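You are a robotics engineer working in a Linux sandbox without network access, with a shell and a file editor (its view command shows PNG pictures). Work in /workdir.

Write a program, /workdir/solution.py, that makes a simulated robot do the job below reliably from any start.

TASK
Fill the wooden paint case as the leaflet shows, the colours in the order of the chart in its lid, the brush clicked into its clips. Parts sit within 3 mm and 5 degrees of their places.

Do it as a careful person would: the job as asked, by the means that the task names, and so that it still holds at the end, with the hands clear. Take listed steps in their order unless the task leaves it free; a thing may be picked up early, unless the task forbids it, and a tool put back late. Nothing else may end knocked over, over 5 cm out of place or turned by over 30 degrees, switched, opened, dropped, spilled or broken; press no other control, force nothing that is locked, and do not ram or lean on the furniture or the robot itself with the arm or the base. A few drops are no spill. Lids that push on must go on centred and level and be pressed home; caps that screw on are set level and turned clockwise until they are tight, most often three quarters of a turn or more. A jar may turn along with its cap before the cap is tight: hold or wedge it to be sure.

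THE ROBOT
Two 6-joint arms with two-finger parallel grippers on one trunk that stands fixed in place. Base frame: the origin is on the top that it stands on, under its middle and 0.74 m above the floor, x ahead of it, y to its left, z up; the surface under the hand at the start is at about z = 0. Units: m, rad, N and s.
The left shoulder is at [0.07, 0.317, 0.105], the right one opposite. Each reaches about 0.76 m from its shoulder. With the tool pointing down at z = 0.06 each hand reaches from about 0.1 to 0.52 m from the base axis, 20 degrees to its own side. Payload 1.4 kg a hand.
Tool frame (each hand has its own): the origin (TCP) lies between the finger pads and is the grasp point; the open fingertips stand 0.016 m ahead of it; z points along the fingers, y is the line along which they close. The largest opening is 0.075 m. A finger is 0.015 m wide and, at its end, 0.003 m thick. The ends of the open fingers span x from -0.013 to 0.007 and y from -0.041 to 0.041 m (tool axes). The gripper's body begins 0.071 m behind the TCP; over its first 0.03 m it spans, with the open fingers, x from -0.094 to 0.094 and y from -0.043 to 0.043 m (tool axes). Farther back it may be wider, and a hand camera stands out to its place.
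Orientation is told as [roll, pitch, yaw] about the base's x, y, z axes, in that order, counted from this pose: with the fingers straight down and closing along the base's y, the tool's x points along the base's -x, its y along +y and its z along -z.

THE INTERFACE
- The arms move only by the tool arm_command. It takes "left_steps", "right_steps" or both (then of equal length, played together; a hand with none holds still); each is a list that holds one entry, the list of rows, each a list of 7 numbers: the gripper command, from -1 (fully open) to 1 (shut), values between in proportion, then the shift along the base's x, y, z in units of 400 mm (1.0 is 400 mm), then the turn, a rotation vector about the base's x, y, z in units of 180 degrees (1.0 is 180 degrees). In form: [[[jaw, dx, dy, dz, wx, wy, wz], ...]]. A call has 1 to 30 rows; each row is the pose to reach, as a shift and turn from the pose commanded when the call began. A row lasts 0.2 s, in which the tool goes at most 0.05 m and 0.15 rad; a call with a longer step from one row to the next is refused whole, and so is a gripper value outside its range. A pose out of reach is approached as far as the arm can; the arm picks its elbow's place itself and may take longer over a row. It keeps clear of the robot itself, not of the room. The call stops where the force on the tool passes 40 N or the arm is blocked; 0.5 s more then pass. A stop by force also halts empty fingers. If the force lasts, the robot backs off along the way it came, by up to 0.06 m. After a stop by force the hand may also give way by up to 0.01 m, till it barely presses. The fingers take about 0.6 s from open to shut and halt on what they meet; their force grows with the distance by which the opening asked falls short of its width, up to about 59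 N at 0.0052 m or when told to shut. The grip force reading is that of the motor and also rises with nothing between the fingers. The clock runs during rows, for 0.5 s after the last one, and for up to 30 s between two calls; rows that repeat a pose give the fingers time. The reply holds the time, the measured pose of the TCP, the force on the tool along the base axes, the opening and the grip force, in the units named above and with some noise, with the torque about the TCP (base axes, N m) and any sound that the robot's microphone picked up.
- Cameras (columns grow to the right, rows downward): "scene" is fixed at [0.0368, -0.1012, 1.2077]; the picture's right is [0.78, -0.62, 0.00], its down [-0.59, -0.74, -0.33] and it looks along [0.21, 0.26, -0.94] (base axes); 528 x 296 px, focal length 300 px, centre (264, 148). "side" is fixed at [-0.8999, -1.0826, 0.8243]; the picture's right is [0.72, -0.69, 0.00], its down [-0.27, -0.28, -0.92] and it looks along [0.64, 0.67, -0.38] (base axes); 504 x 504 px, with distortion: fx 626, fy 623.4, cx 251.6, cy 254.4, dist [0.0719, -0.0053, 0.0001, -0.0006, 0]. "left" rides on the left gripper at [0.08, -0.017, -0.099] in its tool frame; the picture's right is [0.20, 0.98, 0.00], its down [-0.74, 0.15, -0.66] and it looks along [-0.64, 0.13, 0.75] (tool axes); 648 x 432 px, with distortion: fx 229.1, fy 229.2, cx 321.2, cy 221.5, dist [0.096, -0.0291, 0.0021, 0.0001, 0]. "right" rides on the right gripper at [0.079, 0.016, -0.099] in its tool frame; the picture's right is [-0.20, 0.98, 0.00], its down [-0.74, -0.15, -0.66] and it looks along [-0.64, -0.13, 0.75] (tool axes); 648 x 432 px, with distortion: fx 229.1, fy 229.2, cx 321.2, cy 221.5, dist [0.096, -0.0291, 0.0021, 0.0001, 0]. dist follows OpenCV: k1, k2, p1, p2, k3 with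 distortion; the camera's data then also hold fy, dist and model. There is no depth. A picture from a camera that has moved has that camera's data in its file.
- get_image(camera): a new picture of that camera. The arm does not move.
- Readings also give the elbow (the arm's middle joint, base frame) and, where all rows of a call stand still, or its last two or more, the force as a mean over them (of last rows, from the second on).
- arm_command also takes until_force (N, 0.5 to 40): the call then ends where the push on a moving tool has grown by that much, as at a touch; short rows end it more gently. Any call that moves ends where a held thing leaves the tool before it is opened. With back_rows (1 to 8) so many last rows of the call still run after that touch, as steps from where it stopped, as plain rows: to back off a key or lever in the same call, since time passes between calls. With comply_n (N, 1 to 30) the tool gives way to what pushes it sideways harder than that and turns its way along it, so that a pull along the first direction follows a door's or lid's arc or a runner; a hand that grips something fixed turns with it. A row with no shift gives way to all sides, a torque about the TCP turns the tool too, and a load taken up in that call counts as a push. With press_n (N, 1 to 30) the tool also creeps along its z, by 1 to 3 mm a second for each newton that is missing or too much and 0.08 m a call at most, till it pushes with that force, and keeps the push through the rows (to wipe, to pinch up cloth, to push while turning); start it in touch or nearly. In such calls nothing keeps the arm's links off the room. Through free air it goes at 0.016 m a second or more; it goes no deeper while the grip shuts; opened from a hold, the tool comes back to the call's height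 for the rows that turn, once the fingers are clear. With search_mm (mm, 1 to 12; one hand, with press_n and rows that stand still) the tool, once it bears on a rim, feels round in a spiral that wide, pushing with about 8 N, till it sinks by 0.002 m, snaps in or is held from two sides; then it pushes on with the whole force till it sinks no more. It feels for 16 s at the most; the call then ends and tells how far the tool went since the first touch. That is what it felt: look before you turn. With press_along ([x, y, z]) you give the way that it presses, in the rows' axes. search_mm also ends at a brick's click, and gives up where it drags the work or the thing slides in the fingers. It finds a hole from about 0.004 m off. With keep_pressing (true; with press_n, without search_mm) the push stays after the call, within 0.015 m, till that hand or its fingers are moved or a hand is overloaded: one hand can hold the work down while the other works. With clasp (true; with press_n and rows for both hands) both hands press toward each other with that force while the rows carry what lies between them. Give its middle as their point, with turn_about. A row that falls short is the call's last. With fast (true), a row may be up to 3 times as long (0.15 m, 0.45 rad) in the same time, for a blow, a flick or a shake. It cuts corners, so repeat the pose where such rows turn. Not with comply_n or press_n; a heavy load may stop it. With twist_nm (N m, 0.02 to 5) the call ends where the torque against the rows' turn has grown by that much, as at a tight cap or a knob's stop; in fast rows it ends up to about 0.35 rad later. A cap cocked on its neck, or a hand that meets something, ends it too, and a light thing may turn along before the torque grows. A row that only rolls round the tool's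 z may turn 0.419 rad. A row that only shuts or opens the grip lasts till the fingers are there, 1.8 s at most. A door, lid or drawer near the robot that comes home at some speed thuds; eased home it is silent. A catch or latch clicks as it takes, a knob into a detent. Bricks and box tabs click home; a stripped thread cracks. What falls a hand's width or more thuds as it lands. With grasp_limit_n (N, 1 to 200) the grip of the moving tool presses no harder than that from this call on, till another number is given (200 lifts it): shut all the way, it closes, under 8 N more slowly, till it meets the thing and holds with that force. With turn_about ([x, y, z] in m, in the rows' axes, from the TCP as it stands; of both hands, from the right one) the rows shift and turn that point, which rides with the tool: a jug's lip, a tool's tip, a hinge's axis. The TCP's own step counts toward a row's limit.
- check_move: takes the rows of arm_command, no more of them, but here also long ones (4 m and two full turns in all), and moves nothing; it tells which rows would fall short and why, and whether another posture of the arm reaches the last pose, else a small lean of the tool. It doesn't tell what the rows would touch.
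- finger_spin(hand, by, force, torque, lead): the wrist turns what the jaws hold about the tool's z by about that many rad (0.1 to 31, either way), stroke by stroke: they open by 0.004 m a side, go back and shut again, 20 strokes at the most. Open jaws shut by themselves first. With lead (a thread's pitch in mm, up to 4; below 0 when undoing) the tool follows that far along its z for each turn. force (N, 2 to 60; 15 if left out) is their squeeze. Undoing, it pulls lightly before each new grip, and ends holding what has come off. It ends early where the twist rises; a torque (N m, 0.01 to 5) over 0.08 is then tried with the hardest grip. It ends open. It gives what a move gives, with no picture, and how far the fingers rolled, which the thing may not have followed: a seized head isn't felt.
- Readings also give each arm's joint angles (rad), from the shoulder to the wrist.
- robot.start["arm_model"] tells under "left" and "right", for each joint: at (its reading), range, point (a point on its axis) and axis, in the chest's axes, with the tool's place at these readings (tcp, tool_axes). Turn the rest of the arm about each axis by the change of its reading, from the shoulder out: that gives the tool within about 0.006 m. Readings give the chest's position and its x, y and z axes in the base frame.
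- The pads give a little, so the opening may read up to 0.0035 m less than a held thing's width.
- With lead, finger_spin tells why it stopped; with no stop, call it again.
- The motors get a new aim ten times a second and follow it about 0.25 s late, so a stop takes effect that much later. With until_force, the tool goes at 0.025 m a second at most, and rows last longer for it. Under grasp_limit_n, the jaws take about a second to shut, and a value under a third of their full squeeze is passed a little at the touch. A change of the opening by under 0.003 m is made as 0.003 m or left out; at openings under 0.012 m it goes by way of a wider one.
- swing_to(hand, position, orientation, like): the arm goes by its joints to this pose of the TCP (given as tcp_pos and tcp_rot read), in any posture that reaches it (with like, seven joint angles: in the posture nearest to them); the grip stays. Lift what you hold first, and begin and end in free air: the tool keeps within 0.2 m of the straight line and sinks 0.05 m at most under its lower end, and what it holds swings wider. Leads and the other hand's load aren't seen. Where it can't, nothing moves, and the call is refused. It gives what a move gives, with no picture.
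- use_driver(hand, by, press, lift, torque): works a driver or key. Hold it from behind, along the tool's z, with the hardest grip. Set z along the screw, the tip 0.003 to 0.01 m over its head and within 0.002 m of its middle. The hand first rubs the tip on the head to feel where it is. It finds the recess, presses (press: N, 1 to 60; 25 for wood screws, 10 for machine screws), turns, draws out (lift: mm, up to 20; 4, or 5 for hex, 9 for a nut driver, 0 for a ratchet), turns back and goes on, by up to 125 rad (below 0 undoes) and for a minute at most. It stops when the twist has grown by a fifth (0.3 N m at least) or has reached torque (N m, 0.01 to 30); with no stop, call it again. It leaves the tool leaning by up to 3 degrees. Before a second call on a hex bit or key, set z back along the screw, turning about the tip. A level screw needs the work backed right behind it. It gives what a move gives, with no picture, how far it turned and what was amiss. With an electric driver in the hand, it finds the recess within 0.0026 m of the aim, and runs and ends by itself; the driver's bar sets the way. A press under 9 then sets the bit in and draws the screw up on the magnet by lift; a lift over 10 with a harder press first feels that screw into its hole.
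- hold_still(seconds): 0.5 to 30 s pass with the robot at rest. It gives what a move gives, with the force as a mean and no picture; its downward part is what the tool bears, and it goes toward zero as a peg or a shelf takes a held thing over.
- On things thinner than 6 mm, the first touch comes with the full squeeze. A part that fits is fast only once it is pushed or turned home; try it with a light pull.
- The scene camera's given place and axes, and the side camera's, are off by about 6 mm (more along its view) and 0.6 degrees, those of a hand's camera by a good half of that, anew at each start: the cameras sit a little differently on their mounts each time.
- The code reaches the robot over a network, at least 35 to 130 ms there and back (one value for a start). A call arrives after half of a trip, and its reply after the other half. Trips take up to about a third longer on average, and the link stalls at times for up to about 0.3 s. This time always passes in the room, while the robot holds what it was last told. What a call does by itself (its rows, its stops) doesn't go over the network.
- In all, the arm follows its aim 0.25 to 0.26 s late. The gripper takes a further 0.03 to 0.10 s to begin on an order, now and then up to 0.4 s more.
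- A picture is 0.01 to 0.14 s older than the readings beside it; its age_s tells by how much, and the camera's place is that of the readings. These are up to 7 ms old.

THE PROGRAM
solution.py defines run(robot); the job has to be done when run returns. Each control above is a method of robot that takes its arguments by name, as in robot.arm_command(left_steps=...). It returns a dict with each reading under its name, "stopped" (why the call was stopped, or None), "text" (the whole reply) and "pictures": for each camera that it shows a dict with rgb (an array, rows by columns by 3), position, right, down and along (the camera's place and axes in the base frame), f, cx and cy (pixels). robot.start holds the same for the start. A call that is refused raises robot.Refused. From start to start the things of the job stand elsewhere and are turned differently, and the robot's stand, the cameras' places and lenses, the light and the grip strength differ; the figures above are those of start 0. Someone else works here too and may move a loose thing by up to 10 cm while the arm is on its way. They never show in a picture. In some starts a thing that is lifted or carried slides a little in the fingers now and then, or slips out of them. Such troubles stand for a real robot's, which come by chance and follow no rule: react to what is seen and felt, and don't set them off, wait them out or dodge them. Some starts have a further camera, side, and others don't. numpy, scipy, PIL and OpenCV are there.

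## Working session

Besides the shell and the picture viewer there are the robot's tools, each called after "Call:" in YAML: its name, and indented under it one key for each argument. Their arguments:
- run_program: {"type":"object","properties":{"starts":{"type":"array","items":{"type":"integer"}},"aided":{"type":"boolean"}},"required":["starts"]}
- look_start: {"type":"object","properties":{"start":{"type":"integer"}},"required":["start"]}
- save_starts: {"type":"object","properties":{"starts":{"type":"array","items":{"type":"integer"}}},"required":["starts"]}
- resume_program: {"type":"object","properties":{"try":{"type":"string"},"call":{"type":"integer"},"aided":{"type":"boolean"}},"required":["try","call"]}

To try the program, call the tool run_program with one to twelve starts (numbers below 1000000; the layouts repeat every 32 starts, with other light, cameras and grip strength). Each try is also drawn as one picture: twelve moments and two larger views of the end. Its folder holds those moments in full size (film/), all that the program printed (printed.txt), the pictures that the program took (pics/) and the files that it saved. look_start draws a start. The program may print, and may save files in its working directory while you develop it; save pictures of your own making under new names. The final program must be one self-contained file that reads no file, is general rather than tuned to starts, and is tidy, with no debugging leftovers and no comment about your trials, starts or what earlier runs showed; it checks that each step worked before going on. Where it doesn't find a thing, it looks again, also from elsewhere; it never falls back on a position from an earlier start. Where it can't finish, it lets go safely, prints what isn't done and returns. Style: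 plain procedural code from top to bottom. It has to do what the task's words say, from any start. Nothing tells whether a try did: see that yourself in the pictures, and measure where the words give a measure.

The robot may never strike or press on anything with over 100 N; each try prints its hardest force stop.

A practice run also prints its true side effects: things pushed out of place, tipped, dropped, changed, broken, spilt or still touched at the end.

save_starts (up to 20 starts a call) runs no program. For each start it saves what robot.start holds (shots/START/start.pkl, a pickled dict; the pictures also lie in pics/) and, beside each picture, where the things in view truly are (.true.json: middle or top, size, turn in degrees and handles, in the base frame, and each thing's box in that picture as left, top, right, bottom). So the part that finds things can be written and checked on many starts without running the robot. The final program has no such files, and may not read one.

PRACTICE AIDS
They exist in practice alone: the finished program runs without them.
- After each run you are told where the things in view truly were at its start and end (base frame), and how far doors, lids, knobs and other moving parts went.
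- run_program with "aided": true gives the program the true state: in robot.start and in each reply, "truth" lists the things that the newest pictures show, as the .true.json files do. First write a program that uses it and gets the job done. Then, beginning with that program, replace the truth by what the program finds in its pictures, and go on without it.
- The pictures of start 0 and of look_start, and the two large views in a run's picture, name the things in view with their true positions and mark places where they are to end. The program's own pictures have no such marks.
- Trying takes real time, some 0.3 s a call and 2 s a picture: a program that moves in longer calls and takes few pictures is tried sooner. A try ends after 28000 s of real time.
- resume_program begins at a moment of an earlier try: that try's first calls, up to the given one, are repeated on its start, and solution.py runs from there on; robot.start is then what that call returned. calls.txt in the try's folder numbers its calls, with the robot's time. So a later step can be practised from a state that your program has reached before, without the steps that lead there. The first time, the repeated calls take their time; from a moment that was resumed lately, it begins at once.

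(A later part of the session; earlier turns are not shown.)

```bash
cd /workdir; awk 'NR>=150' runs/021_start45/log.txt | grep -vE " loc | seat [a-z ]+ True|^ +c[0-9]+ (load|held)" | sed -E 's/^ +//' | cut -c1-150 | head -150
```

```text
c346 seat teal False 0.36/0.77 [0.3 -0.8 0.2 1.0 0.3] 0.59/0.77 [-7.8 -0.2 -5.0 2.5 8.5] TRUE [-185.7 -84.6 4.5]
c346 FALLEN teal on_table 0.46 ('[572.4 -95.1 18.0]', 'up', '[0.0 1.0 0.0]') last [571.7 45.9 54.8] true [0.576, 0.05, 0.024] tilt 0 in case frame [63
c349 seat teal False TRUE [-185.7 -84.6 4.5]
c352 seat teal False TRUE [-185.7 -84.6 4.5]
c352 FALLEN teal on_table 0.44 ('[576.3 151.8 18.0]', 'up', '[0.0 1.0 0.0]') last [571.7 45.9 54.8] true [0.576, 0.05, 0.024] tilt 0 in case frame [63
c352 FALLEN teal in_case 0.48 ('[570.2 46.9 17.3]', 'up', '[-0.1 0.1 1.0]') last [571.7 45.9 54.8] true [0.576, 0.05, 0.024] tilt 0 in case frame [63.
c356 seat teal False TRUE [-185.7 -84.6 4.5]
LOST teal (0.92, 1.0)
c360 seat teal False 0.40/0.77 [0.2 -0.9 -0.0 1.1 0.2] 0.58/0.77 [6.0 -0.3 5.6 3.6 -0.4] TRUE [-185.7 -84.6 4.5]
c360 FALLEN teal on_table 0.45 ('[575.1 151.7 18.0]', 'up', '[0.0 1.0 0.0]') last [571.7 45.9 54.8] true [0.576, 0.05, 0.024] tilt 0 in case frame [63
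c360 FALLEN teal in_case 0.51 ('[569.3 47.4 18.4]', 'up', '[-0.0 -0.0 1.0]') last [571.7 45.9 54.8] true [0.576, 0.05, 0.024] tilt 0 in case frame [63
found True
teal call 360 ('right', 14.9, 'w', 42, 'lean', -52, '', 'via spot') 1.6s
LOST teal (0.53, 1.0)
c379 DOWN teal False true [0.349, -0.207, 0.008] tilt 0 in case frame [-212.3 -164.5 8.0]
SEEK teal 379
found True
teal call 381 ('left', 4.1, 'w', 36, 'lean', -40, '', '') 0.1s
pecks ['[0.3 2.0 -1.1]', '[0.7 -0.1 -3.5]']
c404 IN teal [0.7 0.1 1.2] ok
green call 408 ('right', 1.1, 'w', 36, 'lean', 0, '', '') 0.2s
pecks ['[0.1 0.4 0.2]', '[0.1 -0.1 -3.2]']
c427 IN green [0.8 -0.5 0.0] ok
gold call 431 ('right', 1.3, 'w', 36, 'lean', 0, '', '') 0.2s
NO WAY IN
c449 DOWN gold False true [0.17, -0.105, 0.008] tilt 0 in case frame [-368.5 -30.2 8.0]
gold call 449 ('right', 2.2, 'w', 36, 'lean', -17, '', '') 0.2s
pecks ['[-0.3 -0.7 -0.1]', '[-0.2 -0.4 -3.2]']
c472 IN gold [0.3 0.0 0.4] ok
beige call 476 ('left', 4.7, 'w', 36, 'lean', -32, '', '') 0.2s
pecks ['[1.2 0.3 -0.1]', '[0.9 0.7 -3.2]']
c505 IN beige [0.8 0.2 0.8] ok
brown call 509 ('right', 1.8, 'w', 36, 'lean', -16, '', '') 0.2s
pecks ['[0.2 -3.2 -1.8]', '[-0.1 -1.4 -4.2]']
c532 IN brown [0.7 -0.1 0.1] ok
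grey call 536 ('left', 5.5, 'w', 36, 'lean', -40, '', '') 0.1s
pecks ['[0.9 1.3 -2.0]', '[0.5 -0.5 -3.3]']
c561 IN grey [0.9 0.5 2.0] ok
black call 565 ('left', 6.0, 'w', 36, 'lean', 0, '', 'via spot') 2.3s
c584 DOWN black False true [0.27, 0.246, 0.008] tilt 0 in case frame [-203.4 295.2 8.0]
black call 584 ('right', 3.0, 'w', 36, 'lean', -32, '', '') 0.1s
pecks ['[1.4 -1.5 -1.9]', '[0.8 -0.5 -4.0]']
c605 IN black [0.5 -0.1 0.2] ok
white call 609 ('right', 2.9, 'w', 36, 'lean', -32, '', '') 0.1s
pecks ['[1.1 -2.5 0.3]', '[0.8 -0.6 -3.5]']
c629 IN white [0.7 -0.1 0.1] ok
first dipper call 633 ('left', 5.9, 'w', 40, 'lean', -40, '', '') 0.5s
pecks ['[0.1 -1.1 -8.2]', '[4.0 -1.1 -9.7]']
c660 IN first dipper [2.7 -0.4 0.6] ok
second dipper call 664 ('left', 6.8, 'w', 40, 'lean', 0, '', 'via spot') 2.3s
c684 DOWN second dipper False 
second dipper call 684 ('right', 3.8, 'w', 40, 'lean', -48, '', '') 0.3s
pecks ['[0.2 0.8 -0.9]', '[0.7 5.4 -9.5]']
c707 IN second dipper [3.1 -0.0 0.7] ok
eraser call 711 ('right', 71.5, 'w', 14, 'lean', 0, '', 'via spot') 2.1s
better case pose True 1.7s
SLIDE 711 [-0.4 -38.6 0.1 0.0 0.0 -0.0] []
slid [1.6 0.6 -1.7 -0.5 0.2 1.4]
eraser call 743 ('right', 72.6, 'w', 14, 'lean', 0, '', 'via spot') 2.3s
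better case pose False 1.4s
c762 DOWN eraser False 
eraser call 762 ('right', 77.9, 'w', 14, 'lean', -16, '', 'via spot') 1.8s
better case pose False 1.7s
c778 DOWN eraser False 
eraser call 778 ('right', 76.5, 'w', 14, 'lean', 16, '', 'via spot') 1.9s
better case pose False 1.2s
c794 DOWN eraser False 
eraser call 794 ('right', 77.6, 'w', 14, 'lean', 0, '', 'via spot') 1.8s
better case pose False 1.4s
c813 DOWN eraser False 
eraser call 813 ('right', 77.1, 'w', 14, 'lean', -24, '', 'via spot') 1.7s
better case pose False 1.1s
c831 DOWN eraser False 
eraser call 831 ('right', 77.9, 'w', 14, 'lean', 31, '', 'via spot') 2.3s
better case pose False 1.7s
c851 DOWN eraser False 
eraser call 851 ('right', 80.7, 'w', 40, 'lean', 0, '', 'via spot') 1.7s
better case pose False 1.4s
c867 DOWN eraser False 
brush call 867 ('left', 1.3, 'w', 8, 'lean', -16, '', '') 0.8s
DROP brush 880 [472.8 264.6 93.1]
PRINT 881 dropped on purpose
LOST brush (0.94, 0.42)
SEEK brush 882
found True
brush call 887 ('left', 5.4, 'w', 8, 'lean', -15, '', '') 0.4s
PRINT 896 the brush is not between the fingers
brush call 898 ('left', 3.5, 'w', 8, 'lean', -12, '', '') 0.6s
PRINT 905 the brush is not between the fingers
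brush call 907 ('left', 4.3, 'w', 8, 'lean', -24, '', '') 0.5s
PRINT 913 the brush is not between the fingers
brush call 915 ('left', 4.8, 'w', 8, 'lean', -12, '', '') 0.5s
PRINT 923 the brush is not between the fingers
brush call 925 ('left', 4.9, 'w', 8, 'lean', -24, '', '') 0.6s
PRINT 935 the brush is not between the fingers
brush call 937 ('left', 6.0, 'w', 8, 'lean', -29, '', '') 0.6s
PRINT 943 the brush is not between the fingers
brush call 945 ('left', 6.6, 'w', 8, 'lean', -12, '', '') 0.6s
PRINT 951 the brush is not between the fingers
eraser call 962 ('right', 78.2, 'w', 14, 'lean', 16, '', 'via spot') 2.0s
better case pose False 1.3s
c980 DOWN eraser False 
eraser call 980 ('right', 73.5, 'w', 14, 'lean', -32, '', 'via spot') 1.8s
better case pose False 1.4s
c998 DOWN eraser False 
eraser call 998 ('right', 76.9, 'w', 14, 'lean', -49, '', 'via spot') 1.9s
better case pose False 1.6s
c1019 DOWN eraser False 
eraser call 1019 ('left', 84.7, 'w', 40, 'lean', -16, '', 'via spot') 1.3s
better case pose False 2.0s
!! 1031 stopped in row 25 (left hand): the held thing left the tool; the comma ['stopped in row 25 (left hand): the held thing left the tool; the comm
PRINT 1031 the left arm stopped in row 25 (left hand): the held thing left the tool; the commanded pose is now the measured one
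LOST eraser (1.0, 1.0)
SEEK eraser 1033
c1041 FALLEN eraser on_table 0.62 ('[286.2 -62.1 7.0]', 'up', '[0.0 1.0 0.0]') last [267.7 -32.7 37.3]  1.7s
found True
eraser call 1041 ('right', 5.5, 'w', 40, 'lean', 32, 'FALLEN', 'via spot') 0.2s
LOST eraser (0.95, 1.0)
c1061 DOWN eraser True 
SEEK eraser 1061
c1068 FALLEN eraser on_table 0.59 ('[479.6 -278.7 0.0]', 'up', '[0.0 0.0 1.0]') last [476.6 -280.6 0.0]  1.6s
found True
eraser call 1068 ('right', 75.1, 'w', 14, 'lean', 0, '', 'via spot') 1.7s
better case pose False 1.3s
c1086 DOWN eraser False 
eraser call 1086 ('left', 74.5, 'w', 14, 'lean', -48, '', 'via spot') 1.4s
better case pose False 1.5s
c1105 DOWN eraser False 
eraser call 1105 ('left', 77.3, 'w', 14, 'lean', -33, '', 'via spot') 0.6s
better case pose True 1.8s
SLIDE 1105 [-3.7 -50.5 0.0 -0.0 0.0 0.0] []
slid [0.2 -3.0 0.8 -0.1 -0.3 1.0]
brush call 1149 ('left', 8.2, 'w', 8, 'lean', -35, '', '') 19.4s
better case pose True 10.6s
SLIDE 1149 [-2.3 74.8 0.2 0.0 0.0 -0.0] []
slid [1.7 3.8 -0.5 0.2 0.4 -1.5]
brush call 1187 ('left', 5.4, 'w', 8, 'lean', -6, '', '') 0.6s
PRINT 1197 the brush is not between the fingers
brush call 1199 ('left', 6.3, 'w', 8, 'lean', -6, '', '') 0.7s
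PRINT 1206 the brush is not between the fingers
brush call 1208 ('left', 7.3, 'w', 8, 'lean', -35, '', '') 16.7s
PRINT 1213 the brush is out of sight
brush call 1215 ('left', 10.5, 'w', 8, 'lean', -6, '', '') 13.2s
PRINT 1221 the brush is not between the fingers
brush call 1223 ('left', 9.7, 'w', 8, 'lean', -24, '', '') 18.0s
PRINT 1230 the brush is not between the fingers
brush call 1232 ('left', 9.7, 'w', 8, 'lean', -35, '', '') 13.8s
PRINT 1240 the brush is not between the fingers
brush call 1242 ('left', 13.7, 'w', 8, 'lean', -6, '', '') 14.2s
PRINT 1249 the brush is not between the fingers
```

```bash
cd /workdir; cat src/c_grips.py src/i_plan.py
```

```text
# ---------------------------------------------------------------- ways to hold the parts

TIP = np.array([[7, 0, 16], [-5, 0, 16], [-17, 0, 0]]) * MM
LEANS = np.array([0, 8, -8, 16, -16, 24, -24, 32, -32, 40, -40, 48, -48]) * DEG
GRIP = np.dtype([('pose', float, (4, 4)), ('width', float), ('cost', float)])


def lean_cost(lean):
    """Leaning makes a grip less sure, most of all toward the camera, which then sees the work edge-on."""
    return (lean / (30 * DEG)) ** 2 * np.where(lean < 0, 1.3, 1)


def grips_at(x, lowest, width, yaws, cost=0.):
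    """Grips round the point x on a part's axis, leaning about the closing line (mm)."""
    grips = []
    for yaw, lean in grid(np.array(yaws) * DEG, LEANS):
        T = spin(2, yaw) @ spin(1, lean) @ DOWN
        pad = apply(T, [[0, 0, 12 * MM]])[0]
        pose = shift(x * MM - pad[0], -pad[1], lowest * MM - apply(T, TIP)[:, 2].min()) @ T
        grips.append((pose, width * MM, cost + lean_cost(lean)))
    return grips


def rough_grips(kind, off_centre=0):
    """Grips from any side that hold a part just well enough to set it down elsewhere; off centre, 1 is at its end."""
    _, half, rounding = BLOCKS[kind][0]
    yaw, lean, roll = grid(np.arange(0, 1 if rounding else 180, 15), np.arange(-48, 61, 12), np.arange(-24, 25, 6)).T * DEG
    T = spin(2, yaw) @ spin(0, roll) @ spin(1, lean) @ DOWN
    s, c = np.abs(np.sin(yaw)) + 1e-9, np.abs(np.cos(yaw)) + 1e-9
    width = 2 * np.min([half[0] * s + half[1] * c, (half[0] + .012 * c) / s, (half[1] + .012 * s) / c], 0)
    width = width * np.cos(roll) + .008 * np.abs(np.sin(roll))
    rise = (width + .008) / 2 * np.abs(np.sin(roll))
    height = np.maximum(.001 + rise, 2 * half[2] - .012 - rise)
    offset = off_centre * (half[0] * c + half[1] * s - .7 * rounding)
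    pad = apply(T, [[0, 0, .012]])[:, 0] + offset[:, None] * np.c_[np.cos(yaw), np.sin(yaw), 0 * yaw]
    grips = np.zeros(len(T), GRIP)
    grips['pose'] = shift(-pad[:, 0], -pad[:, 1], height - apply(T, TIP)[..., 2].min(1)) @ T
    grips['width'], grips['cost'] = width, (lean / .5) ** 2 + (roll / .15) ** 2 + 6 * s * c
    return grips[(height + rise < 2 * half[2] - .004) & (abs(off_centre) * s * c < .25)]


GRIPS = {kind: np.array(grips, GRIP) for kind, grips in {
    'pan': grips_at(0, 8.5, 36, [0]) + grips_at(0, 9.2, 24, [90], .7),
    'insert': grips_at(30, 14, 15, (0, 180), .7) + grips_at(30, 14, 16, (90, 270)),
    'dipper': grips_at(0, 20, 40, [0]),
    'eraser': grips_at(0, 16, 14, [0]) + grips_at(0, 16, 40, [90], 2.5),
    'brush': grips_at(0, -7, 8, [0], 1.5) + grips_at(0, -7, 8, [180]) + grips_at(0, -3.2, 8, (0, 180), 4),
}.items()}
# The turns that leave a part looking the same, and how hard it is held (N).
HALF_TURNS = spin(2, np.array([0, np.pi]))
TURNS = {'pan': HALF_TURNS, 'insert': HALF_TURNS, 'eraser': HALF_TURNS,
         'dipper': spin(2, np.arange(0, 360, 15) * DEG), 'brush': spin(0, LEANS[:11])}
SQUEEZE = {'pan': 35, 'insert': 35, 'dipper': 30, 'eraser': 20, 'brush': 40}

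SMALL = ('pan', 'dipper', 'eraser')


def grounded(kind, turned):
    """A small part in these orientations, with its middle over the origin and its lowest point on the table."""
    points = apply(turned, surface_points(kind))
    middle = points.mean(-2)
    return shift(-middle[..., 0], -middle[..., 1], -points[..., 2].min(-1)) @ turned


def tipped(kind, in_hand):
    """The orientations that a held part takes as the tool leans, and what is left to do if it is let go in them.

    It topples onto the face that its middle is over. From a side it takes one more turn, from upside down two.
    """
    turned = spin(1, LEANS) @ DOWN @ in_hand[..., None, :, :]
    up = turned[..., 2, :3] / BLOCKS[kind][0][1]
    if kind == 'dipper':
        up = np.stack([norm(up[..., :2]), 0 * up[..., 0], up[..., 2]], -1)
    turns = np.where(np.abs(up).argmax(-1) < 2, 1, 2 * (up[..., 2] < 0) * (kind != 'eraser'))
    _, second, first = np.moveaxis(np.sort(np.abs(up)), -1, 0)
    return turned, 15 * turns + 14 * (second / first) ** 2 + lean_cost(LEANS) + 6 * (LEANS > .6)


def fallen_grips(thing):
    """Grips round the middle of a part that has fallen over, across whichever of its faces stand upright."""
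    middle, half, _ = BLOCKS[thing.kind][0]
    middle = (thing.pose @ middle)[:3, 3]
    heights = apply(thing.pose, surface_points(thing.kind))[:, 2]
    lines = zip(thing.pose[:3, :3].T, 2 * half)
    if thing.kind == 'dipper':
        across = np.cross(thing.pose[:3, 2], [0, 0, 1]) + [1e-6, 0, 0]
        lines = [(across / norm(across), 2 * half[0])]
    grips = []
    for line, width in lines:
        for y, lean in [(sign * line, lean) for sign in (1, -1) for lean in LEANS if abs(line[2]) < .6]:
            T = spin(2, np.arctan2(-y[0], y[1])) @ spin(0, np.arcsin(y[2])) @ spin(1, lean) @ DOWN
            T = shift(*middle - apply(T, [[0, 0, 12 * MM]])[0]) @ T
            tip = apply(T, TIP)[:, 2].min()
            cost = .6 * (lean_cost(lean) + tipped(thing.kind, inv(T) @ thing.pose)[1].min())
            for height in np.arange(max(tip, heights.min() + 3 * MM), heights.max() - 7 * MM, 4 * MM):
                grips.append((inv(thing.pose) @ shift(0, 0, height - tip) @ T, width, cost + 300 * (height - tip)))
    return np.array(grips, GRIP)


# ---------------------------------------------------------------- planning how a part gets to its place

HOVER = .035
PICK_GAP, PLACE_GAP, SLACK = .008, .002, .002
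CASE_PLAY = .042  # how far the case may end from where it stood
LIFTS = np.array([0, .01, .022, HOVER])
HOME, AGAINST, DIPPED, READY, ABOVE = range(5)


def seat(kind, parent, place, leads, tilt, dip, ready, turn=0):
    """The ways into a place in the parent (mm, degrees), each as the poses from HOME to ABOVE and one for drawing back.

    The places have hardly any play. So a part comes down short of its place with its leading end
    tilted in, slides on until that end meets the wall, and levels out along that wall.
    """
    stages = np.array([[.5, 0, 0], [1.5, dip, 1], [-3, dip, 1], [-3, ready, 1], [-3, HOVER / MM, 1], [0, 25, 0]])
    stages = shift(stages[:, 0] * MM * (tilt > 0), 0, stages[:, 1] * MM) @ spin(1, stages[:, 2] * tilt * DEG)
    home = flat(place[0] * MM, place[1] * MM, 0, place[2] * MM)
    return Bag(parent=parent, home=home @ spin(2, turn * DEG), leads=np.repeat(leads, len(TURNS[kind])) * DEG,
               paths=np.array([home @ spin(2, lead * DEG) @ stages @ spin(2, (turn - lead) * DEG) @ same
                               for lead in leads for same in TURNS[kind]]))


SEATS = {'insert': seat('insert', 'case', (-32.3, 0, 6.5), [180], 1, 12, 25),
         **{name: seat('pan', 'insert', (x, y, 4), (90, 270), 8, 3.7, 12) for name, (x, y) in zip(CHART, WELLS)},
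         'first dipper': seat('dipper', 'case', (110, 46, 7.6), (0, 90, 180, 270), 11, 11.3, 19),
         'second dipper': seat('dipper', 'case', (110, -2, 7.6), (0, 90, 180, 270), 11, 11.3, 19),
         'eraser': seat('eraser', 'case', (110, -50, 7.6), (0, 180), 8, 9.4, 18),
         'brush': seat('brush', 'insert', (0, 0, 28), [0], 0, 6, 11, turn=180)}


def strain(arm, tools, widths, blocks, slack=0.):
    """Cost of each series of tool poses: it rises near obstacles and joint limits, and is infinite beyond them."""
    widths = np.broadcast_to(widths, tools.shape[:-3])
    cost = np.zeros(widths.shape)
    for stage in np.moveaxis(tools, -3, 0):
        live = np.isfinite(cost)
        q = readings_for(arm, stage[live])
        room, margin = clearance(arm, q, widths[live], blocks), np.minimum(q - LOWER, UPPER - q).min(-1)
        here = 3 * np.exp(-np.maximum(room, -slack) / .002) + 3 * np.exp(-np.abs(margin) / .04) + np.abs(q[:, 4])
        cost[live] = np.maximum(cost[live], np.where((room > -slack) & (margin > .02 * (not slack)), here, np.inf))
    return cost


def ways_out(tools):
    """Straight up, or back along the fingers."""
    return np.stack([np.broadcast_to([0., 0., 1.], tools.shape[:-2] + (3,)), -tools[..., :3, 2]])


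def pick_costs(arm, thing, poses, grips, blocks):
    """Costs of picking the part up, by way out, pose, turn and grip; and the tool poses."""
    tools = poses[:, None, None] @ TURNS[thing.kind][:, None] @ grips['pose']
    series = along(ways_out(tools)[..., None, :], LIFTS[:, None]) @ tools[..., None, :, :]
    return strain(arm, series, grips['width'] + PICK_GAP, blocks) + grips['cost'], tools


def put_costs(arm, paths, grips, blocks, slack=0.):
    """Costs of following each path with each grip."""
    return strain(arm, paths[:, None] @ grips['pose'][:, None], grips['width'] + PLACE_GAP, blocks, slack)


def seat_paths(thing):
    place = SEATS[thing.name]
    return world.things[place.parent].pose @ place.paths


def seat_costs(arm, thing):
    return put_costs(arm, seat_paths(thing), GRIPS[thing.kind], obstacles(arm, [thing.name])).min(0)


def free_spots(thing):
    """Paths down to some free spots of the table, and what it costs to take the part on from each to its seat."""
    reach = np.min([norm(CELLS - arm.base[:3, 3]) for arm in world.arms], 0)
    cells = RANDOM.permutation(CELLS[(reach > .17) & (reach < .45) & (CELLS[:, 0] > .12) & (np.abs(CELLS[:, 1]) < .5)])
    yaws = np.arange(0, {'dipper': 1, 'brush': 360}.get(thing.kind, 180), 30) * DEG
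    poses = flat(cells[:, :1], cells[:, 1:2], yaws, .004 * (thing.kind == 'brush'))
    points = apply(poses, surface_points(thing.kind))
    blocks = standing([thing.name]) + [block((-160, 160), (-135, 0), (0, 30), pose=world.things['case'].pose)]
    room = distances(np.concatenate([points, 0 * points[..., :1]], -1), blocks)
    poses = poses.reshape(-1, 4, 4)[np.argsort(-room.ravel(), kind='stable')[:min((room > .012).sum(), 20 * len(yaws))]]
    onward = 40 + 100 * norm((poses - seat_paths(thing)[0, HOME])[:, :2, 3])
    for arm in world.arms:
        to_seat = seat_costs(arm, thing)
        useful = np.argsort(to_seat + GRIPS[thing.kind]['cost'])[:min(8, np.isfinite(to_seat).sum())]
        if len(useful) and len(poses):
            cost = pick_costs(arm, thing, poses, GRIPS[thing.kind][useful], obstacles(arm, [thing.name]))[0]
            onward = np.minimum(onward, (cost + to_seat[useful]).min((0, 2, 3)))
    return shift(0, 0, LIFTS) @ poses[:, None], onward


def best_pick(thing, grips, later_costs):
    """The cheapest way to pick the part up, given what it costs to go on with each grip; None if there is none."""
    best = None
    for arm in world.arms:
        pose = settled(thing.pose)
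        cost, tools = pick_costs(arm, thing, pose[None], grips, obstacles(arm, [thing.name]))
        for hold in thing.holds_tried:
            cost += 1.5 * np.exp(-((grips['pose'] - hold)[:, :3, :3] ** 2).sum((1, 2)) / .1)
        least = cost.min((0, 1, 2))
        useful = np.argsort(least)[:min(30, np.isfinite(least).sum())]
        if len(useful):
            cost = cost[..., useful] + later_costs(arm, useful)
            way, _, turn, k = np.unravel_index(cost.argmin(), cost.shape)
            if cost.min() < (best.cost if best else np.inf):
                tool = tools[0, turn, useful[k]]
                best = Bag(arm=arm, cost=cost.min(), hold=inv(pose) @ tool, grip=grips[useful[k]], way=ways_out(tool)[way])
    return best


def plan_pick(thing, direct=True):
    """Take the part straight to its seat if that is easy enough, or else to a spot where it can be gripped anew."""
    if thing.fallen:
        pick = best_pick(thing, fallen_grips(thing), lambda arm, useful: 0)
        return pick and Bag(**vars(pick), spots=free_spots(thing))
    grips = GRIPS[thing.kind]
    pick = best_pick(thing, grips, lambda arm, useful: seat_costs(arm, thing)[useful]) if direct else None
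    if pick:
        pick.spots = None
        if pick.cost < 7:
            return pick
    paths, onward = free_spots(thing)

    def by_spot(arm, useful):
        put = put_costs(arm, (paths[:, None] @ TURNS[thing.kind][:, None]).reshape(-1, len(LIFTS), 4, 4), grips[useful],
                        obstacles(arm, [thing.name]))
        return (put + np.repeat(onward, len(TURNS[thing.kind]))[:, None]).min(0, initial=np.inf) + 3

    detour = best_pick(thing, grips, by_spot)
    for off_centre in (0, .5, -.5, .85, -.85):
        if not pick and not detour and thing.kind in SMALL:
            grips = rough_grips(thing.kind, off_centre)
            detour = best_pick(thing, grips, by_spot)
    if detour and (not pick or detour.cost < pick.cost):
        pick, pick.spots = detour, (paths, onward)
    return pick
```

```bash
cd /workdir; cat src/b_shapes.py; cat s5.py; cat s11.py
```

```text
# ---------------------------------------------------------------- shapes for keeping clear (mm)

def block(x, y, z, rounding=0, pose=np.eye(4)):
    """A box given by its three ranges, with its upright edges rounded."""
    span = np.array([x, y, z]) * MM
    return pose @ shift(*span.mean(1)), np.ptp(span, axis=1) / 2, rounding * MM


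LID = shift(0, 76 * MM, 28 * MM) @ spin(0, -15 * DEG)
SHEET = spin(1, 30 * DEG)
MAST = shift(0, 0, 75 * MM) @ spin(1, -19 * DEG)
BLOCKS = {
    'case': [block((-148, 148), (-76, -70), (0, 26)), block((-148, 148), (70, 78), (0, 28)),
             block((-148, -142), (-76, 76), (0, 26)), block((142, 148), (-76, 76), (0, 26)),
             block((78, 148), (-76, 76), (0, 20)), block((-148, 148), (-76, 76), (0, 6.5)),
             block((-148, 148), (20, 24), (0, 153), pose=LID),
             block((-148, 148), (0, 24), (0, 6), pose=LID), block((-148, 148), (0, 24), (146, 153), pose=LID),
             block((-148, -142), (0, 24), (0, 153), pose=LID), block((142, 148), (0, 24), (0, 153), pose=LID)],
    'insert': [block((-109.4, 109.4), (-69.4, 69.4), (0, 10)),
               block((-38, -22), (-7.5, 7.5), (10, 31)), block((22, 38), (-7.5, 7.5), (10, 31))],
    'pan': [block((-12, 12), (-18, 18), (0, 16))],
    'dipper': [block((-20, 20), (-20, 20), (0, 34), 20)],
    'eraser': [block((-20, 20), (-7, 7), (0, 26))],
    'brush': [block((-85, 85), (-4, 4), (-4, 4))],
    'rest': [block((-38, 38), (-15, 15), (0, 6)), block((-37, -26), (-15, 15), (0, 16)),
             block((26, 37), (-15, 15), (0, 16))],
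    'leaflet': [block((-3, 60), (-215, 215), (0, 340), pose=SHEET), block((50, 200), (-215, 215), (0, 90)),
                block((100, 200), (-215, 215), (0, 180))],
    'stand': [block((-55, 55), (-55, 55), (0, 60), 55), block((-38, 38), (-38, 38), (0, 125), 38),
              block((-35, 35), (-35, 35), (0, 520), 35, MAST), block((-220, -50), (-80, 80), (530, 750)),
              block((15, 105), (195, 405), (0, 12)), block((15, 105), (-405, -195), (0, 12)),
              block((15, 105), (255, 345), (0, 140), 45), block((15, 105), (-345, -255), (0, 140), 45)],
}

FINGER = np.array([[x, y, -h, .3 + .035 * (h + 16)]
                   for h in (-16, -12, -8, -4, 0, 6, 12, 20, 29, 38, 46, 52, 62)
                   for x in np.linspace(np.interp(h, [-16, 0, 20, 37, 46, 52], [-5, -17, -32, -47, -62, -96]),
                                        np.interp(h, [-16, 20, 55], [7.3, 8, 11]), 4)
                   for y in (0, np.interp(h, [-16, 12, 38, 50], [2.6, 7, 17.4, 21]))]) * MM
PALM = np.array([[x, y, -77, 10] for x in (-87, -67, -47, -26, -5) for y in (-36, -12, 12, 36)]
                + [[-78, y, -98, 20] for y in (-12, 12)] + [[-44, 0, -h, 34] for h in (108, 130, 152, 174, 196)]) * MM
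CAMERA_BALLS = np.array([[86, -17, -107, 18]] + [[x, -x / 5, x / 9 - 119, 10] for x in range(-6, 75, 13)]) * MM
LINK_BALLS = {1: np.array([[0, 0, z, 52] for z in (125, 170, 215, 264)]) * MM,
              2: np.array([[x, 0, 60, 46] for x in (40, 80, 120, 160, 200, 245)]) * MM,
              3: np.array([[0, 0, -74, 40], [62, 0, -74, 43], [55, 0, -25, 38]]) * MM}


def finger_points(width):
    finger = FINGER + np.multiply.outer(width, [[0, .5, 0, 0]])
    return np.concatenate([finger * [1, -1, 1, 1], finger], -2)


def surface_points(kind):
    points = []
    for pose, half, rounding in BLOCKS[kind]:
        p = grid(*[np.linspace(-h, h, 2 + int(h / .011)) for h in half])
        if rounding:
            p[:, :2] *= np.minimum(1, rounding / (norm(p[:, :2]) + 1e-9))[:, None]
        points.append(apply(pose, p))
    return np.vstack(points)


def placed(kind, pose):
    return [(pose @ T, half, rounding) for T, half, rounding in BLOCKS[kind]]


def distances(balls, blocks, horizon=.03):
    """Least distance of each set of balls (x, y, z, radius) from the blocks, up to a horizon."""
    every = balls.reshape(-1, 4)
    x, y, z, radius = np.ascontiguousarray(every.T)
    least = np.full(len(every), horizon)
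    for pose, half, rounding in blocks:
        extent = np.abs(pose[:3, :3]) @ half + horizon
        near = np.flatnonzero(np.abs(x - pose[0, 3]) - radius < extent[0])
        near = near[(np.abs(y[near] - pose[1, 3]) - radius[near] < extent[1])
                    & (z[near] - pose[2, 3] - radius[near] < extent[2])]
        d = np.abs((every[near, :3] - pose[:3, 3]) @ pose[:3, :3]) - half + [rounding, rounding, 0]
        side = np.hypot(np.maximum(d[:, 0], 0), np.maximum(d[:, 1], 0)) + np.minimum(d[:, :2].max(1), 0) - rounding
        gap = np.hypot(np.maximum(side, 0), np.maximum(d[:, 2], 0)) + np.minimum(np.maximum(side, d[:, 2]), 0)
        least[near] = np.minimum(least[near], gap - radius[near])
    return least.reshape(balls.shape[:-1]).min(-1)


def arm_balls(arm, q, width, load=None):
    """Balls that cover the links, the hand, and the fingers with the points of their load."""
    frames = links(true_base(arm), q + joint_errors(arm.cal, gravity(q), arm.way))

    def carried(frame, balls):
        centres = apply(frame, balls[..., :3])
        return np.concatenate([centres, np.broadcast_to(balls[..., 3:], centres.shape[:-1] + (1,))], -1)

    hand = np.vstack([PALM, CAMERA_BALLS * [1, arm.side, 1, 1]])
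    tips = carried(frames[-1], finger_points(width))
    if load is not None:
        tips = np.concatenate([tips, carried(frames[-1], np.c_[load, np.zeros(len(load))])], -2)
    return np.concatenate([carried(frames[k], b) for k, b in LINK_BALLS.items()], -2), carried(frames[-1], hand), tips


BASES = [block((12, 108), (y - 118, y + 118), (0, 64)) for y in (-300, 300)]


def own_room(arm, body, hand, tips):
    """How far the hand is from where the robot refuses to move it: near its bases, its shoulder and its upper arm."""
    outer = np.concatenate([hand, tips[:, ::5]], -2)
    room = distances(outer, BASES, .06)
    outer[:, len(PALM):hand.shape[1], 3] -= .016
    shoulder = norm(outer[..., :3] - arm.base[:3, 3] - [0, 0, .114]) - .081
    upper_arm = norm(outer[:, None, :, :3] - body[:, :4, None, :3]).min(1) - .06
    return np.minimum(room, (np.minimum(shoulder, upper_arm) - outer[..., 3]).min(1)) - arm.caution


def clearance(arm, q, width, blocks, load=None, floor=0.):
    """Room that is left at each posture; negative if it collides or passes a joint limit."""
    room, width = np.full(len(q), -1.), np.broadcast_to(width, len(q))
    valid = np.flatnonzero(((q >= LOWER) & (q <= UPPER)).all(-1))
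    for k in range(0, len(valid), 500):
        part = valid[k:k + 500]
        body, hand, tips = arm_balls(arm, q[part], width[part], load)
        balls = np.concatenate([body, hand, tips], -2)
        room[part] = np.minimum.reduce([distances(balls, blocks), own_room(arm, body, hand, tips),
                                        (balls[:, 4:, 2] - balls[:, 4:, 3]).min(-1) - floor])
    return room
from q0 import *
import sys,re
def at(run,c):
    n=max(int(re.findall(r'at(\d+)',f)[0]) for f in glob.glob(f'runs/{run}/at*.pkl') if int(re.findall(r'at(\d+)',f)[0])<=c);restore(f'runs/{run}/at{n}.pkl');return n
def closest(arm,q,w,skip):
    b,h,t=arm_balls(arm,q[None],np.array([w]));out=[]
    for nm,B in(('body',b[0]),('hand',h[0]),('tips',t[0])):
        for th in world.things.values():
            if th.pose is None or th.name in skip:continue
            for k,bl in enumerate(placed(th.kind,th.pose)):
                d=distances(B[:,None],[bl]);i=d.argmin()
                if d[i]<.006:out.append((round(d[i]*1e3,1),nm,th.name,k,(apply(inv(true_tool(arm,q)),B[i:i+1,:3])[0]*1e3).round().astype(int).tolist()))
    return sorted(out)[:3]
if __name__=='__main__':
    run='018_start1';JL=pickle.load(open(f'runs/{run}/joints.pkl','rb'))
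    for name,cs in(('pink',(161,162,165,173,174,175)),('purple',(193,194,197,206,207))):
        at(run,cs[0])
        for j in JL:
            if j[0] in cs:
                arm=world.arms[j[1]=='right'];print(name,j[0],j[4],j[5]*100,closest(arm,j[3],j[6]+.001,[name]))
    F=fits(run,(160,166,172,176,192,198,205,209))
    show([draw(e,(200,20,440,200),3,False) for e in F][::2]+[draw(e,(200,20,440,200),3,False) for e in F][1::2],4)
    cv2.imwrite('v/a.png',cv2.resize(cv2.imread('v/a.png'),None,fx=.6,fy=.6,interpolation=cv2.INTER_AREA))
from r6 import *
for s in range(int(sys.argv[1]),32,2):
    layout(s);out=[];worst=[]
    for name in CHART:
        t=world.things[name]
        if t.pose is None:continue
        for k in range(3):
            p=plan_pick(t)
            if (not p or p.cost>16 or case_astray()):
                g=better_case_pose(t)
                if g is not None:
                    c=world.things['case'];d=(g-c.pose)[:3,3];out.append(f'{name}:slide{np.round((inv(c.pose)@g)[:2,3]*1e3).astype(int)}{[x.name for x in in_the_way(g)]}')
                    for x in in_the_way(g):x.pose=None
                    set_pose(c,g);world.case_shift=world.case_shift+d;continue
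            break
        if not p or p.cost>12:out.append(f'{name}:{p and round(p.cost)}@{np.round(t.pose[:2,3]*1e3).astype(int)}')
        worst.append(bool(p and p.spots))
        t.pose=world.things['insert'].pose@SEATS[name].home;t.done=True
    print(s,'via',sum(worst),' '.join(out),flush=True)
```

```bash
cd /workdir; cat q0.py r6.py; cat dbg.py
```

```text
from p0 import *
exec(open('dbg.py').read().split('def wrap')[0]);say=print
def replay(s):
    lay_out();st,log,r=pickle.load(open(f'runs/007_start{s}/log.pkl','rb'));setup(st);first_glance(Bag(start=st))
    for h,p,way,aim,q,tr in log:
        a=world.arms[h=='right'];a.way=way;world.views.append(as_view(p,a))
    TRUE.clear()
    for f in glob.glob(f'shots/{s}/pics/*.true.json'):
        for t in json.load(open(f))['things']:TRUE[t['name']]=t
    calibrate_on_colours()
    for v in world.views:extend_table(v)
    identify(world.views);world.robot=Bag(clock=0);calibrate_on_things()
def crop(v,pose,kind,half=40,k=3,txt='',more=()):
    c=project(v,pose[None,:3,3]+[0,0,.01])[0];c=np.int32(np.clip(c,half,np.array([648,432])-half))
    im=u8(cv2.resize(np.float32(v.rgb[c[1]-half:c[1]+half,c[0]-half:c[0]+half]),None,fx=k,fy=k,interpolation=cv2.INTER_CUBIC))
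    for P,kd,col in [(pose,kind,(0,255,0))]+[(P,kd,(255,0,255)) for P,kd in more]:
      if kd:
        for u in (project(v,apply(P,edges_of(kd,inv(v.pose)@P)[:,:3]))-c+half+.5)*k-.5:
            if np.abs(u).max()<2000:cv2.circle(im,tuple(np.int32(u*16)),10,col,-1,cv2.LINE_AA,4)
    cv2.putText(im,txt,(2,12),0,.42,(0,255,255),1);return im
def best_views(pose,n,but=None):
    q=sight_quality(np.array([v.pose for v in world.views]),pose[None,:3,3]+[0,0,.03],tall_blocks(but))[:,0];return [world.views[k] for k in np.argsort(-q)[:n]]
def restore(f):
    d,T=pickle.load(open(f,'rb'));vars(world).update(d);TRUE.clear();TRUE.update(T);world.robot=Bag(clock=0)
    for v in world.views:v.rgb=None if v.rgb is None else np.float32(v.rgb)
    for a in world.arms:a.caution=getattr(a,'caution',0)
    for t in world.things.values():vars(t).update({k:x for k,x in dict(last=None,body=None,held=False,fallen=False,holds_tried=[],unseen=1).items() if not hasattr(t,k)})
def fits(run,calls=None):
    F=pickle.load(open(f'runs/{run}/fits.pkl','rb'))
    F=[e for e in F if calls is None or e[2] in calls]
    for v,*_ in F:v.rgb=np.float32(cv2.imdecode(v.rgb,1));v.mask=cv2.imdecode(v.mask,0)
    return F
def draw(e,box=None,k=2,over=True):
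    v,tag,c,F=e;x0,y0,x1,y1=box or (0,0,648,300)
    im=u8(cv2.resize(np.float32(v.rgb[y0:y1,x0:x1]),None,fx=k,fy=k,interpolation=cv2.INTER_CUBIC))
    for n,kd,g,P,s,sh in F if over else []:
        if P is not None:
            for u in (pixels(v,apply(P,edges_of(kd.strip('!'),P,'!' in kd)[:,:3]))-[x0,y0]+.5)*k-.5:
                if np.abs(u).max()<3000:cv2.circle(im,tuple(np.int32(u*16)),10,(0,255,0) if s>SUPPORT[kd.strip('!')] else (0,0,255),-1,cv2.LINE_AA,4)
    cv2.putText(im,f'{tag} c{c} '+' '.join(f'{n[:3]} {s:.2f}' for n,kd,g,P,s,sh in F if s is not None),(2,12),0,.45,(0,255,255),1);return im
def show(ims,cols):cv2.imwrite('v/a.png',mont(ims,cols))
def misses(view,T,edges,reach=2.):
    offsets,strength,slope=edge_profiles(view,T,edges,reach+.5)
    peaks=(strength[:,1:-1]>=strength[:,:-2])&(strength[:,1:-1]>strength[:,2:])
    k=(peaks*np.minimum(strength[:,1:-1],40)*np.exp(-(offsets[1:-1]/reach)**2)).argmax(1)
    a,b,c=(strength[np.arange(len(k)),k+j] for j in range(3))
    miss=offsets[k+1]+.25*np.clip((a-c)/np.minimum(a-2*b+c,-1e-6),-1,1);found=peaks[np.arange(len(k)),k]&(b>4)
    return miss,found*np.minimum(b/15,1),slope,b
def tune(items,model,p,sd,rounds=8):
    # items: [view,T_cam,blocks,spread]; model(p,eye)->edges (same rows for all p)
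    p=np.array(p,float)
    for r in range(rounds):
        H=np.diag(np.array(sd,float)**-2.);g=np.zeros(len(p));tot=[]
        for it in items:
            v,T,bl,sp=it;eye=inv(T)[:3,3];E=model(p,eye);ok=in_sight(v,apply(v.pose@T,E[:,:3]),bl)
            if ok.sum()<16:continue
            E=E[ok];m,w,S,_=misses(v,T,E,3 if r<2 else 2);w=w/(1+(m/(1.2 if r<3 else .6))**2)**2
            Jp=np.array([((model(p+1e-3*e,eye)[ok,:3]-E[:,:3])*S[:,:3]).sum(1)/1e-3 for e in np.eye(len(p))]).T
            A=np.c_[S,E[:,9]];W=inv(sp);P0=np.zeros((7,7));P0[:6,:6]=W.T@W*.16;P0[6,6]=2
            AA=A.T@(A*w[:,None])+P0;AJ=A.T@(Jp*w[:,None]);Am=A.T@(w*m)
            H+=Jp.T@(Jp*w[:,None])-AJ.T@np.linalg.solve(AA,AJ);g+=Jp.T@(w*m)-AJ.T@np.linalg.solve(AA,Am);it.append((AA,AJ,Am));tot.append(np.median(np.abs(m[w>.05])))
        d=np.linalg.solve(H,g);p+=d
        for it in items:
            if len(it)>4:AA,AJ,Am=it.pop();it[1]=it[1]@motion(np.linalg.solve(AA,Am-AJ@d)[:6])
    print('p',np.round(p,2).tolist(),'sd',np.round(.3*np.sqrt(np.diag(inv(H))),2).tolist(),'miss',np.round(np.mean(tot),3),len(tot));return p
from q0 import *
import sys
def layout(s):
    restore('runs/016_start13/survey.pkl');T=truth(s)
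    for a in world.arms:a.cal=np.zeros(30);a.caution=0;a.width=.044;a.held=None
    for t in world.things.values():
        t.fallen=False;t.failures=[]
        if t.kind!='leaflet':t.pose=T.get(tname(t))
    world.things['leaflet'].pose=None;world.table_reach=np.full(13,1.2);world.case_shift=np.zeros(3)
    I=world.things['insert'];I.pose=world.things['case'].pose@SEATS['insert'].home;I.done=True
if __name__=='__main__':
  bad=0;n=0;tt=0;none=[];LEN=[]
  for s in range(int(sys.argv[1]),32,2):
    layout(s)
    for name in CHART:
        t=world.things[name]
        if t.pose is None:continue
        p=best_pick(t,GRIPS['pan'],lambda arm,useful:seat_costs(arm,t)[useful])
        if p:
            a=p.arm;a.aim=np.array([1.1*a.side,-.42,1.72,1.45,0,0]);a.held=None
            q=readings_for(a,along(p.way,HOVER)@t.pose@p.hold);t0=time.time()
            r1=route(a,q,room_for(a));a.aim=q;t.in_hand=inv(p.hold);a.held=t;a.width=p.grip['width']
            k=held_costs(a,seat_paths(t)).argmin();g=readings_for(a,seat_paths(t)[k,ABOVE]@p.hold)
            r2=route(a,g,room_for(a));tt+=time.time()-t0;n+=2
            LEN.append(r2 and sum(len(eased(a,x,y)) for x,y in zip([q]+r2,r2)) or 0)
            if r1 is None or r2 is None:bad+=1;print(s,name,r1 is None,r2 is None,q,g,room_for(a)(np.array([q,g]))*1e3)
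            a.held=None
        else:none.append((s,name))
        t.pose=world.things['insert'].pose@SEATS[name].home;t.done=True
  print(bad,n,tt/n,np.percentile(LEN,[50,90,100]))

import pickle,time
np.set_printoptions(precision=1,suppress=True,linewidth=170,legacy='1.25')
TRUE={};CALLS=[0];LOG=[];FITS=[];TAG=[''];LAST=[0];JL=[];SEEN=set()
CAP=[1150]
def say(*a):open('log.txt','a').write(' '.join(str(x) for x in a)+'\n')
class Enough(BaseException):pass
class Spy:
    def __init__(s,r):s.r=r;s.start=r.start;s.Refused=r.Refused;s.keep(r.start);s.clock=0
    def keep(s,rep):
        for t in rep.get('truth') or []:TRUE[t['name']]=t
    def __getattr__(s,n):
        def f(**k):
            if CALLS[0]>CAP[0]:raise Enough()
            rep=getattr(s.r,n)(**k);CALLS[0]+=1;s.keep(rep);s.clock=rep.get('clock',s.clock)
            odd=[l for l in rep.get('text','').split('\n') if n!='get_image' and not l.startswith(('left_','right_','clock','chest','left joints allow','right joints allow','stops so far','head pan')) and l.strip()]+[k for k in rep if k not in SEEN and not SEEN.add(k) and CALLS[0]>3 and k!='taken' and 'mean' not in k and 'allow' not in k]
            if rep.get('stopped') or odd:say('   !!',CALLS[0],str(rep.get('stopped'))[:70],str(odd)[:200])
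            return rep
        return f
def tname(t):return {'case':'wooden paint case','insert':'white pan insert'}.get(t.name,t.name+' paint pan')
def tpose(t):
    x=TRUE.get(tname(t));return None if x is None else flat(*x['centre'][:2],x['yaw']*DEG,x['centre'][2]-{'case':.013,'insert':.0155,'pan':.008}[t.kind])
def mmdeg(T):return twist(T)*np.r_[[1e3]*3,[1/DEG]*3]
def slim(v):
    w=Bag(**{k:x for k,x in vars(v).items() if k not in('pans','to_edge','edge_pixels','telling','busy')});w.hand=v.arm.name;w.arm=None
    w.rgb=cv2.imencode('.jpg',v.rgb.astype(np.uint8),[1,97,cv2.IMWRITE_JPEG_SAMPLING_FACTOR,cv2.IMWRITE_JPEG_SAMPLING_FACTOR_444])[1];w.mask=cv2.imencode('.png',v.mask)[1];w.labels=None;return w
def save(tag,pix=False):
    d=dict(vars(world));d['robot']=None;R=[(v,v.rgb,v.mask,v.labels) for v in world.views]
    for v,r,m,l in R:
        if pix and r is not None:v.rgb=r.astype(np.uint8)
        else:v.rgb=v.mask=v.labels=None
    pickle.dump((d,TRUE),open(tag+'.pkl','wb'))
    for v,r,m,l in R:v.rgb,v.mask,v.labels=r,m,l
def report():
    P=[(t,tpose(t)) for t in world.things.values() if t.pose is not None and tpose(t) is not None]
    if len(P)>3:
        A=np.array([T[:2,3] for t,T in P]);B=np.array([t.pose[:2,3] for t,T in P]);ok=norm(A-B)<.04
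        a,b=(A-A[ok].mean(0))@[1,1j],(B-B[ok].mean(0))@[1,1j];ang=np.angle((b*a.conj())[ok].sum());e=np.abs(a*np.exp(1j*ang)-b)*1e3
        say('  err median',np.median(e).round(1),'bad',[(t.name,x.round(1)) for (t,T),x in zip(P,e) if x>2.5])
    say('  views',len(world.views),'missing',[t.name for t in world.things.values() if t.pose is None],'clock',world.robot.clock,'calls',CALLS[0],'cpu',round(time.process_time()),'MB',__import__('resource').getrusage(0).ru_maxrss//1024)
def wrap(name):
    def deco(g):
        f=globals()[name];globals()[name]=lambda *a,**k:g(f,*a,**k)
    return deco
@wrap('measure')
def _(f,view,thing,pose,spread):
    r=f(view,thing,pose,spread)
    if TAG[0]:
        if LAST[0] is not view:LAST[0]=view;FITS.append((slim(view),TAG[0],CALLS[0],[]))
        FITS[-1][3].append((thing.name,thing.kind+'!'*bool(thing.fallen),inv(view.pose)@pose,r and r.pose,r and r.support,r and r.share));thing.dbg=r and (round(r.support,2),round(r.share,2))
    return r
@wrap('play')
def _(f,arm,*a,**k):
    r=f(arm,*a,**k);JL.append((CALLS[0],arm.name,arm.aim,arm.q,arm.force,np.array(r[arm.name+'_ft_torque']),arm.width));return r
def rel(t):
    H=world.things[SEATS[t.name].parent].pose@SEATS[t.name].home
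    return min((mmdeg(inv(H)@t.pose@S) for S in TURNS[t.kind]),key=lambda x:norm(x[3:]))
def f1(x):return '['+' '.join('%.1f'%v for v in x)+']'
@wrap('look_at_load')
def _(f,arm):
    t=arm.held;old=t.gripped;v=f(arm);F=FITS[-1][3]
    say('   c%d load'%CALLS[0],[x[4] and round(x[4],2) for x in F[:2]],'SLID'*(old is not t.gripped),f1(mmdeg(t.in_hand@inv(old))),'w%.1f'%(arm.width*1e3),'F',f1(arm.force));return v
@wrap('locate')
def _(f,view,thing,*a):
    old=thing.pose;r=f(view,thing,*a);h=view.arm.held
    say('   c%d loc'%CALLS[0],thing.name,getattr(thing,'dbg',0),f1(mmdeg(inv(old)@thing.pose)) if r else 'FAILED','rel '+f1(rel(h)) if h else '');return r
@wrap('lose')
def _(f,t):say('   LOST',t.name,getattr(t,'dbg',0));f(t)
@wrap('plan_pick')
def _(f,t,*a,**k):
    TAG[0]=t.name;t0=time.process_time();p=f(t,*a,**k)
    say(t.name,'call',CALLS[0],p and (p.arm.name,round(p.cost,1),'w',round(p.grip['width']*1e3),'lean',round(np.arcsin((t.pose@p.hold)[2,0])/DEG),'FALLEN'*bool(t.fallen),'via spot' if p.spots else ''),'%.1fs'%(time.process_time()-t0));return p
@wrap('off_seat')
def _(f,t,pose):
    r=f(t,pose)
    if t.held:say('   c%d IN'%CALLS[0],t.name,f1([r[0]*1e3,r[1]*1e3,r[2]/DEG]),'ok' if r[0]<.007 and r[1]<.0043 else 'MISSED')
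    return r
@wrap('click_in')
def _(f,arm,tools):r=f(arm,tools);say('   c%d CLICK'%CALLS[0],r);return r
@wrap('put_in')
def _(f,arm):
    r=f(arm)
    if not r:say('   NO WAY IN')
    return r
@wrap('seek')
def _(f,t):say('   SEEK',t.name,CALLS[0]);TAG[0]='seek';f(t);say('   found',t.pose is not None)
@wrap('slide_case')
def _(f,goal):
    c=world.things['case'];say('SLIDE',CALLS[0],f1(mmdeg(inv(c.pose)@goal)),[t.name for t in in_the_way(goal)]);f(goal);say('   slid',f1(mmdeg(inv(goal)@c.pose)))
@wrap('better_case_pose')
def _(f,t):t0=time.process_time();r=f(t);say('   better case pose',r is not None,'%.1fs'%(time.process_time()-t0));return r
@wrap('check_seat')
def _(f,view,t):
    f(view,t);par=world.things[SEATS[t.name].parent];F=[x for x in FITS[-1][3] if x[0]==t.name and x[3] is not None][-2:]
    say('   c%d seat'%CALLS[0],t.name,t.done,*['%.2f/%.2f %s'%(x[4],x[5],f1(mmdeg(inv(x[2])@x[3])[:5])) for x in F],
        'TRUE '+f1(mmdeg(inv(tpose(par)@SEATS[t.name].home)@tpose(t))[:3]) if tpose(t) is not None and tpose(par) is not None else '')
@wrap('survey')
def _(f):f();report();save('survey',True)
def print(*a):say('PRINT',CALLS[0],*a)
@wrap('run')
def _(f,robot):
    try:f(Spy(robot));report()
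    except Enough:say('CAP');report()
    except Exception:
        import traceback;say('CRASH',traceback.format_exc())
    finally:finish();save('end')
def finish():
    pickle.dump(FITS,open('fits.pkl','wb'));pickle.dump(JL,open('joints.pkl','wb'));say('DONE',len(contents()),[n for n in SEATS if not world.things[n].done])
def truly(t):
    x=TRUE.get(tname(t));c=tpose(world.things['case'])
    return '' if x is None else 'true %s tilt %s in case frame %s'%(x['centre'],x.get('tilt'),f1(apply(inv(c),[x['centre']])[0]*1e3) if c is not None else '')
@wrap('search_fallen')
def _(f,t,views,lying):
    t0=time.process_time();P,sc=f(t,views,lying);tag='fallen%d'%CALLS[0];save(tag);pickle.dump((t.name,[slim(v) for v in views],P,sc),open(tag+'v.pkl','wb'))
    say('   c%d FALLEN'%CALLS[0],t.name,lying.__name__[6:],round(sc,2),P is not None and (f1(P[:3,3]*1e3),'up',f1(P[2,:3])),'last',f1(t.last[:3,3]*1e3),truly(t),'%.1fs'%(time.process_time()-t0));return P,sc
@wrap('carry_on')
def _(f,t):
    if not any(a.held for a in world.arms):save('at%d'%CALLS[0])
    f(t)
@wrap('slide_in')
def _(f,arm,tools,lead):
    n=len(JL);f(arm,tools,lead);say('   pecks',[f1((true_tool(arm,j[3])-tools[DIPPED])[:3,3]*1e3) for j in JL[n:]])
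@wrap('set_down')
def _(f,arm,spots):t=arm.held;f(arm,spots);say('   c%d DOWN'%CALLS[0],t.name,t.fallen,truly(t))
def resume(robot,f):
    d,T=pickle.load(open(f,'rb'));vars(world).update(d);TRUE.update(T);world.robot=Spy(robot)
    world.heard='';world.case_shift=getattr(world,'case_shift',np.zeros(3));note(robot.start)
```

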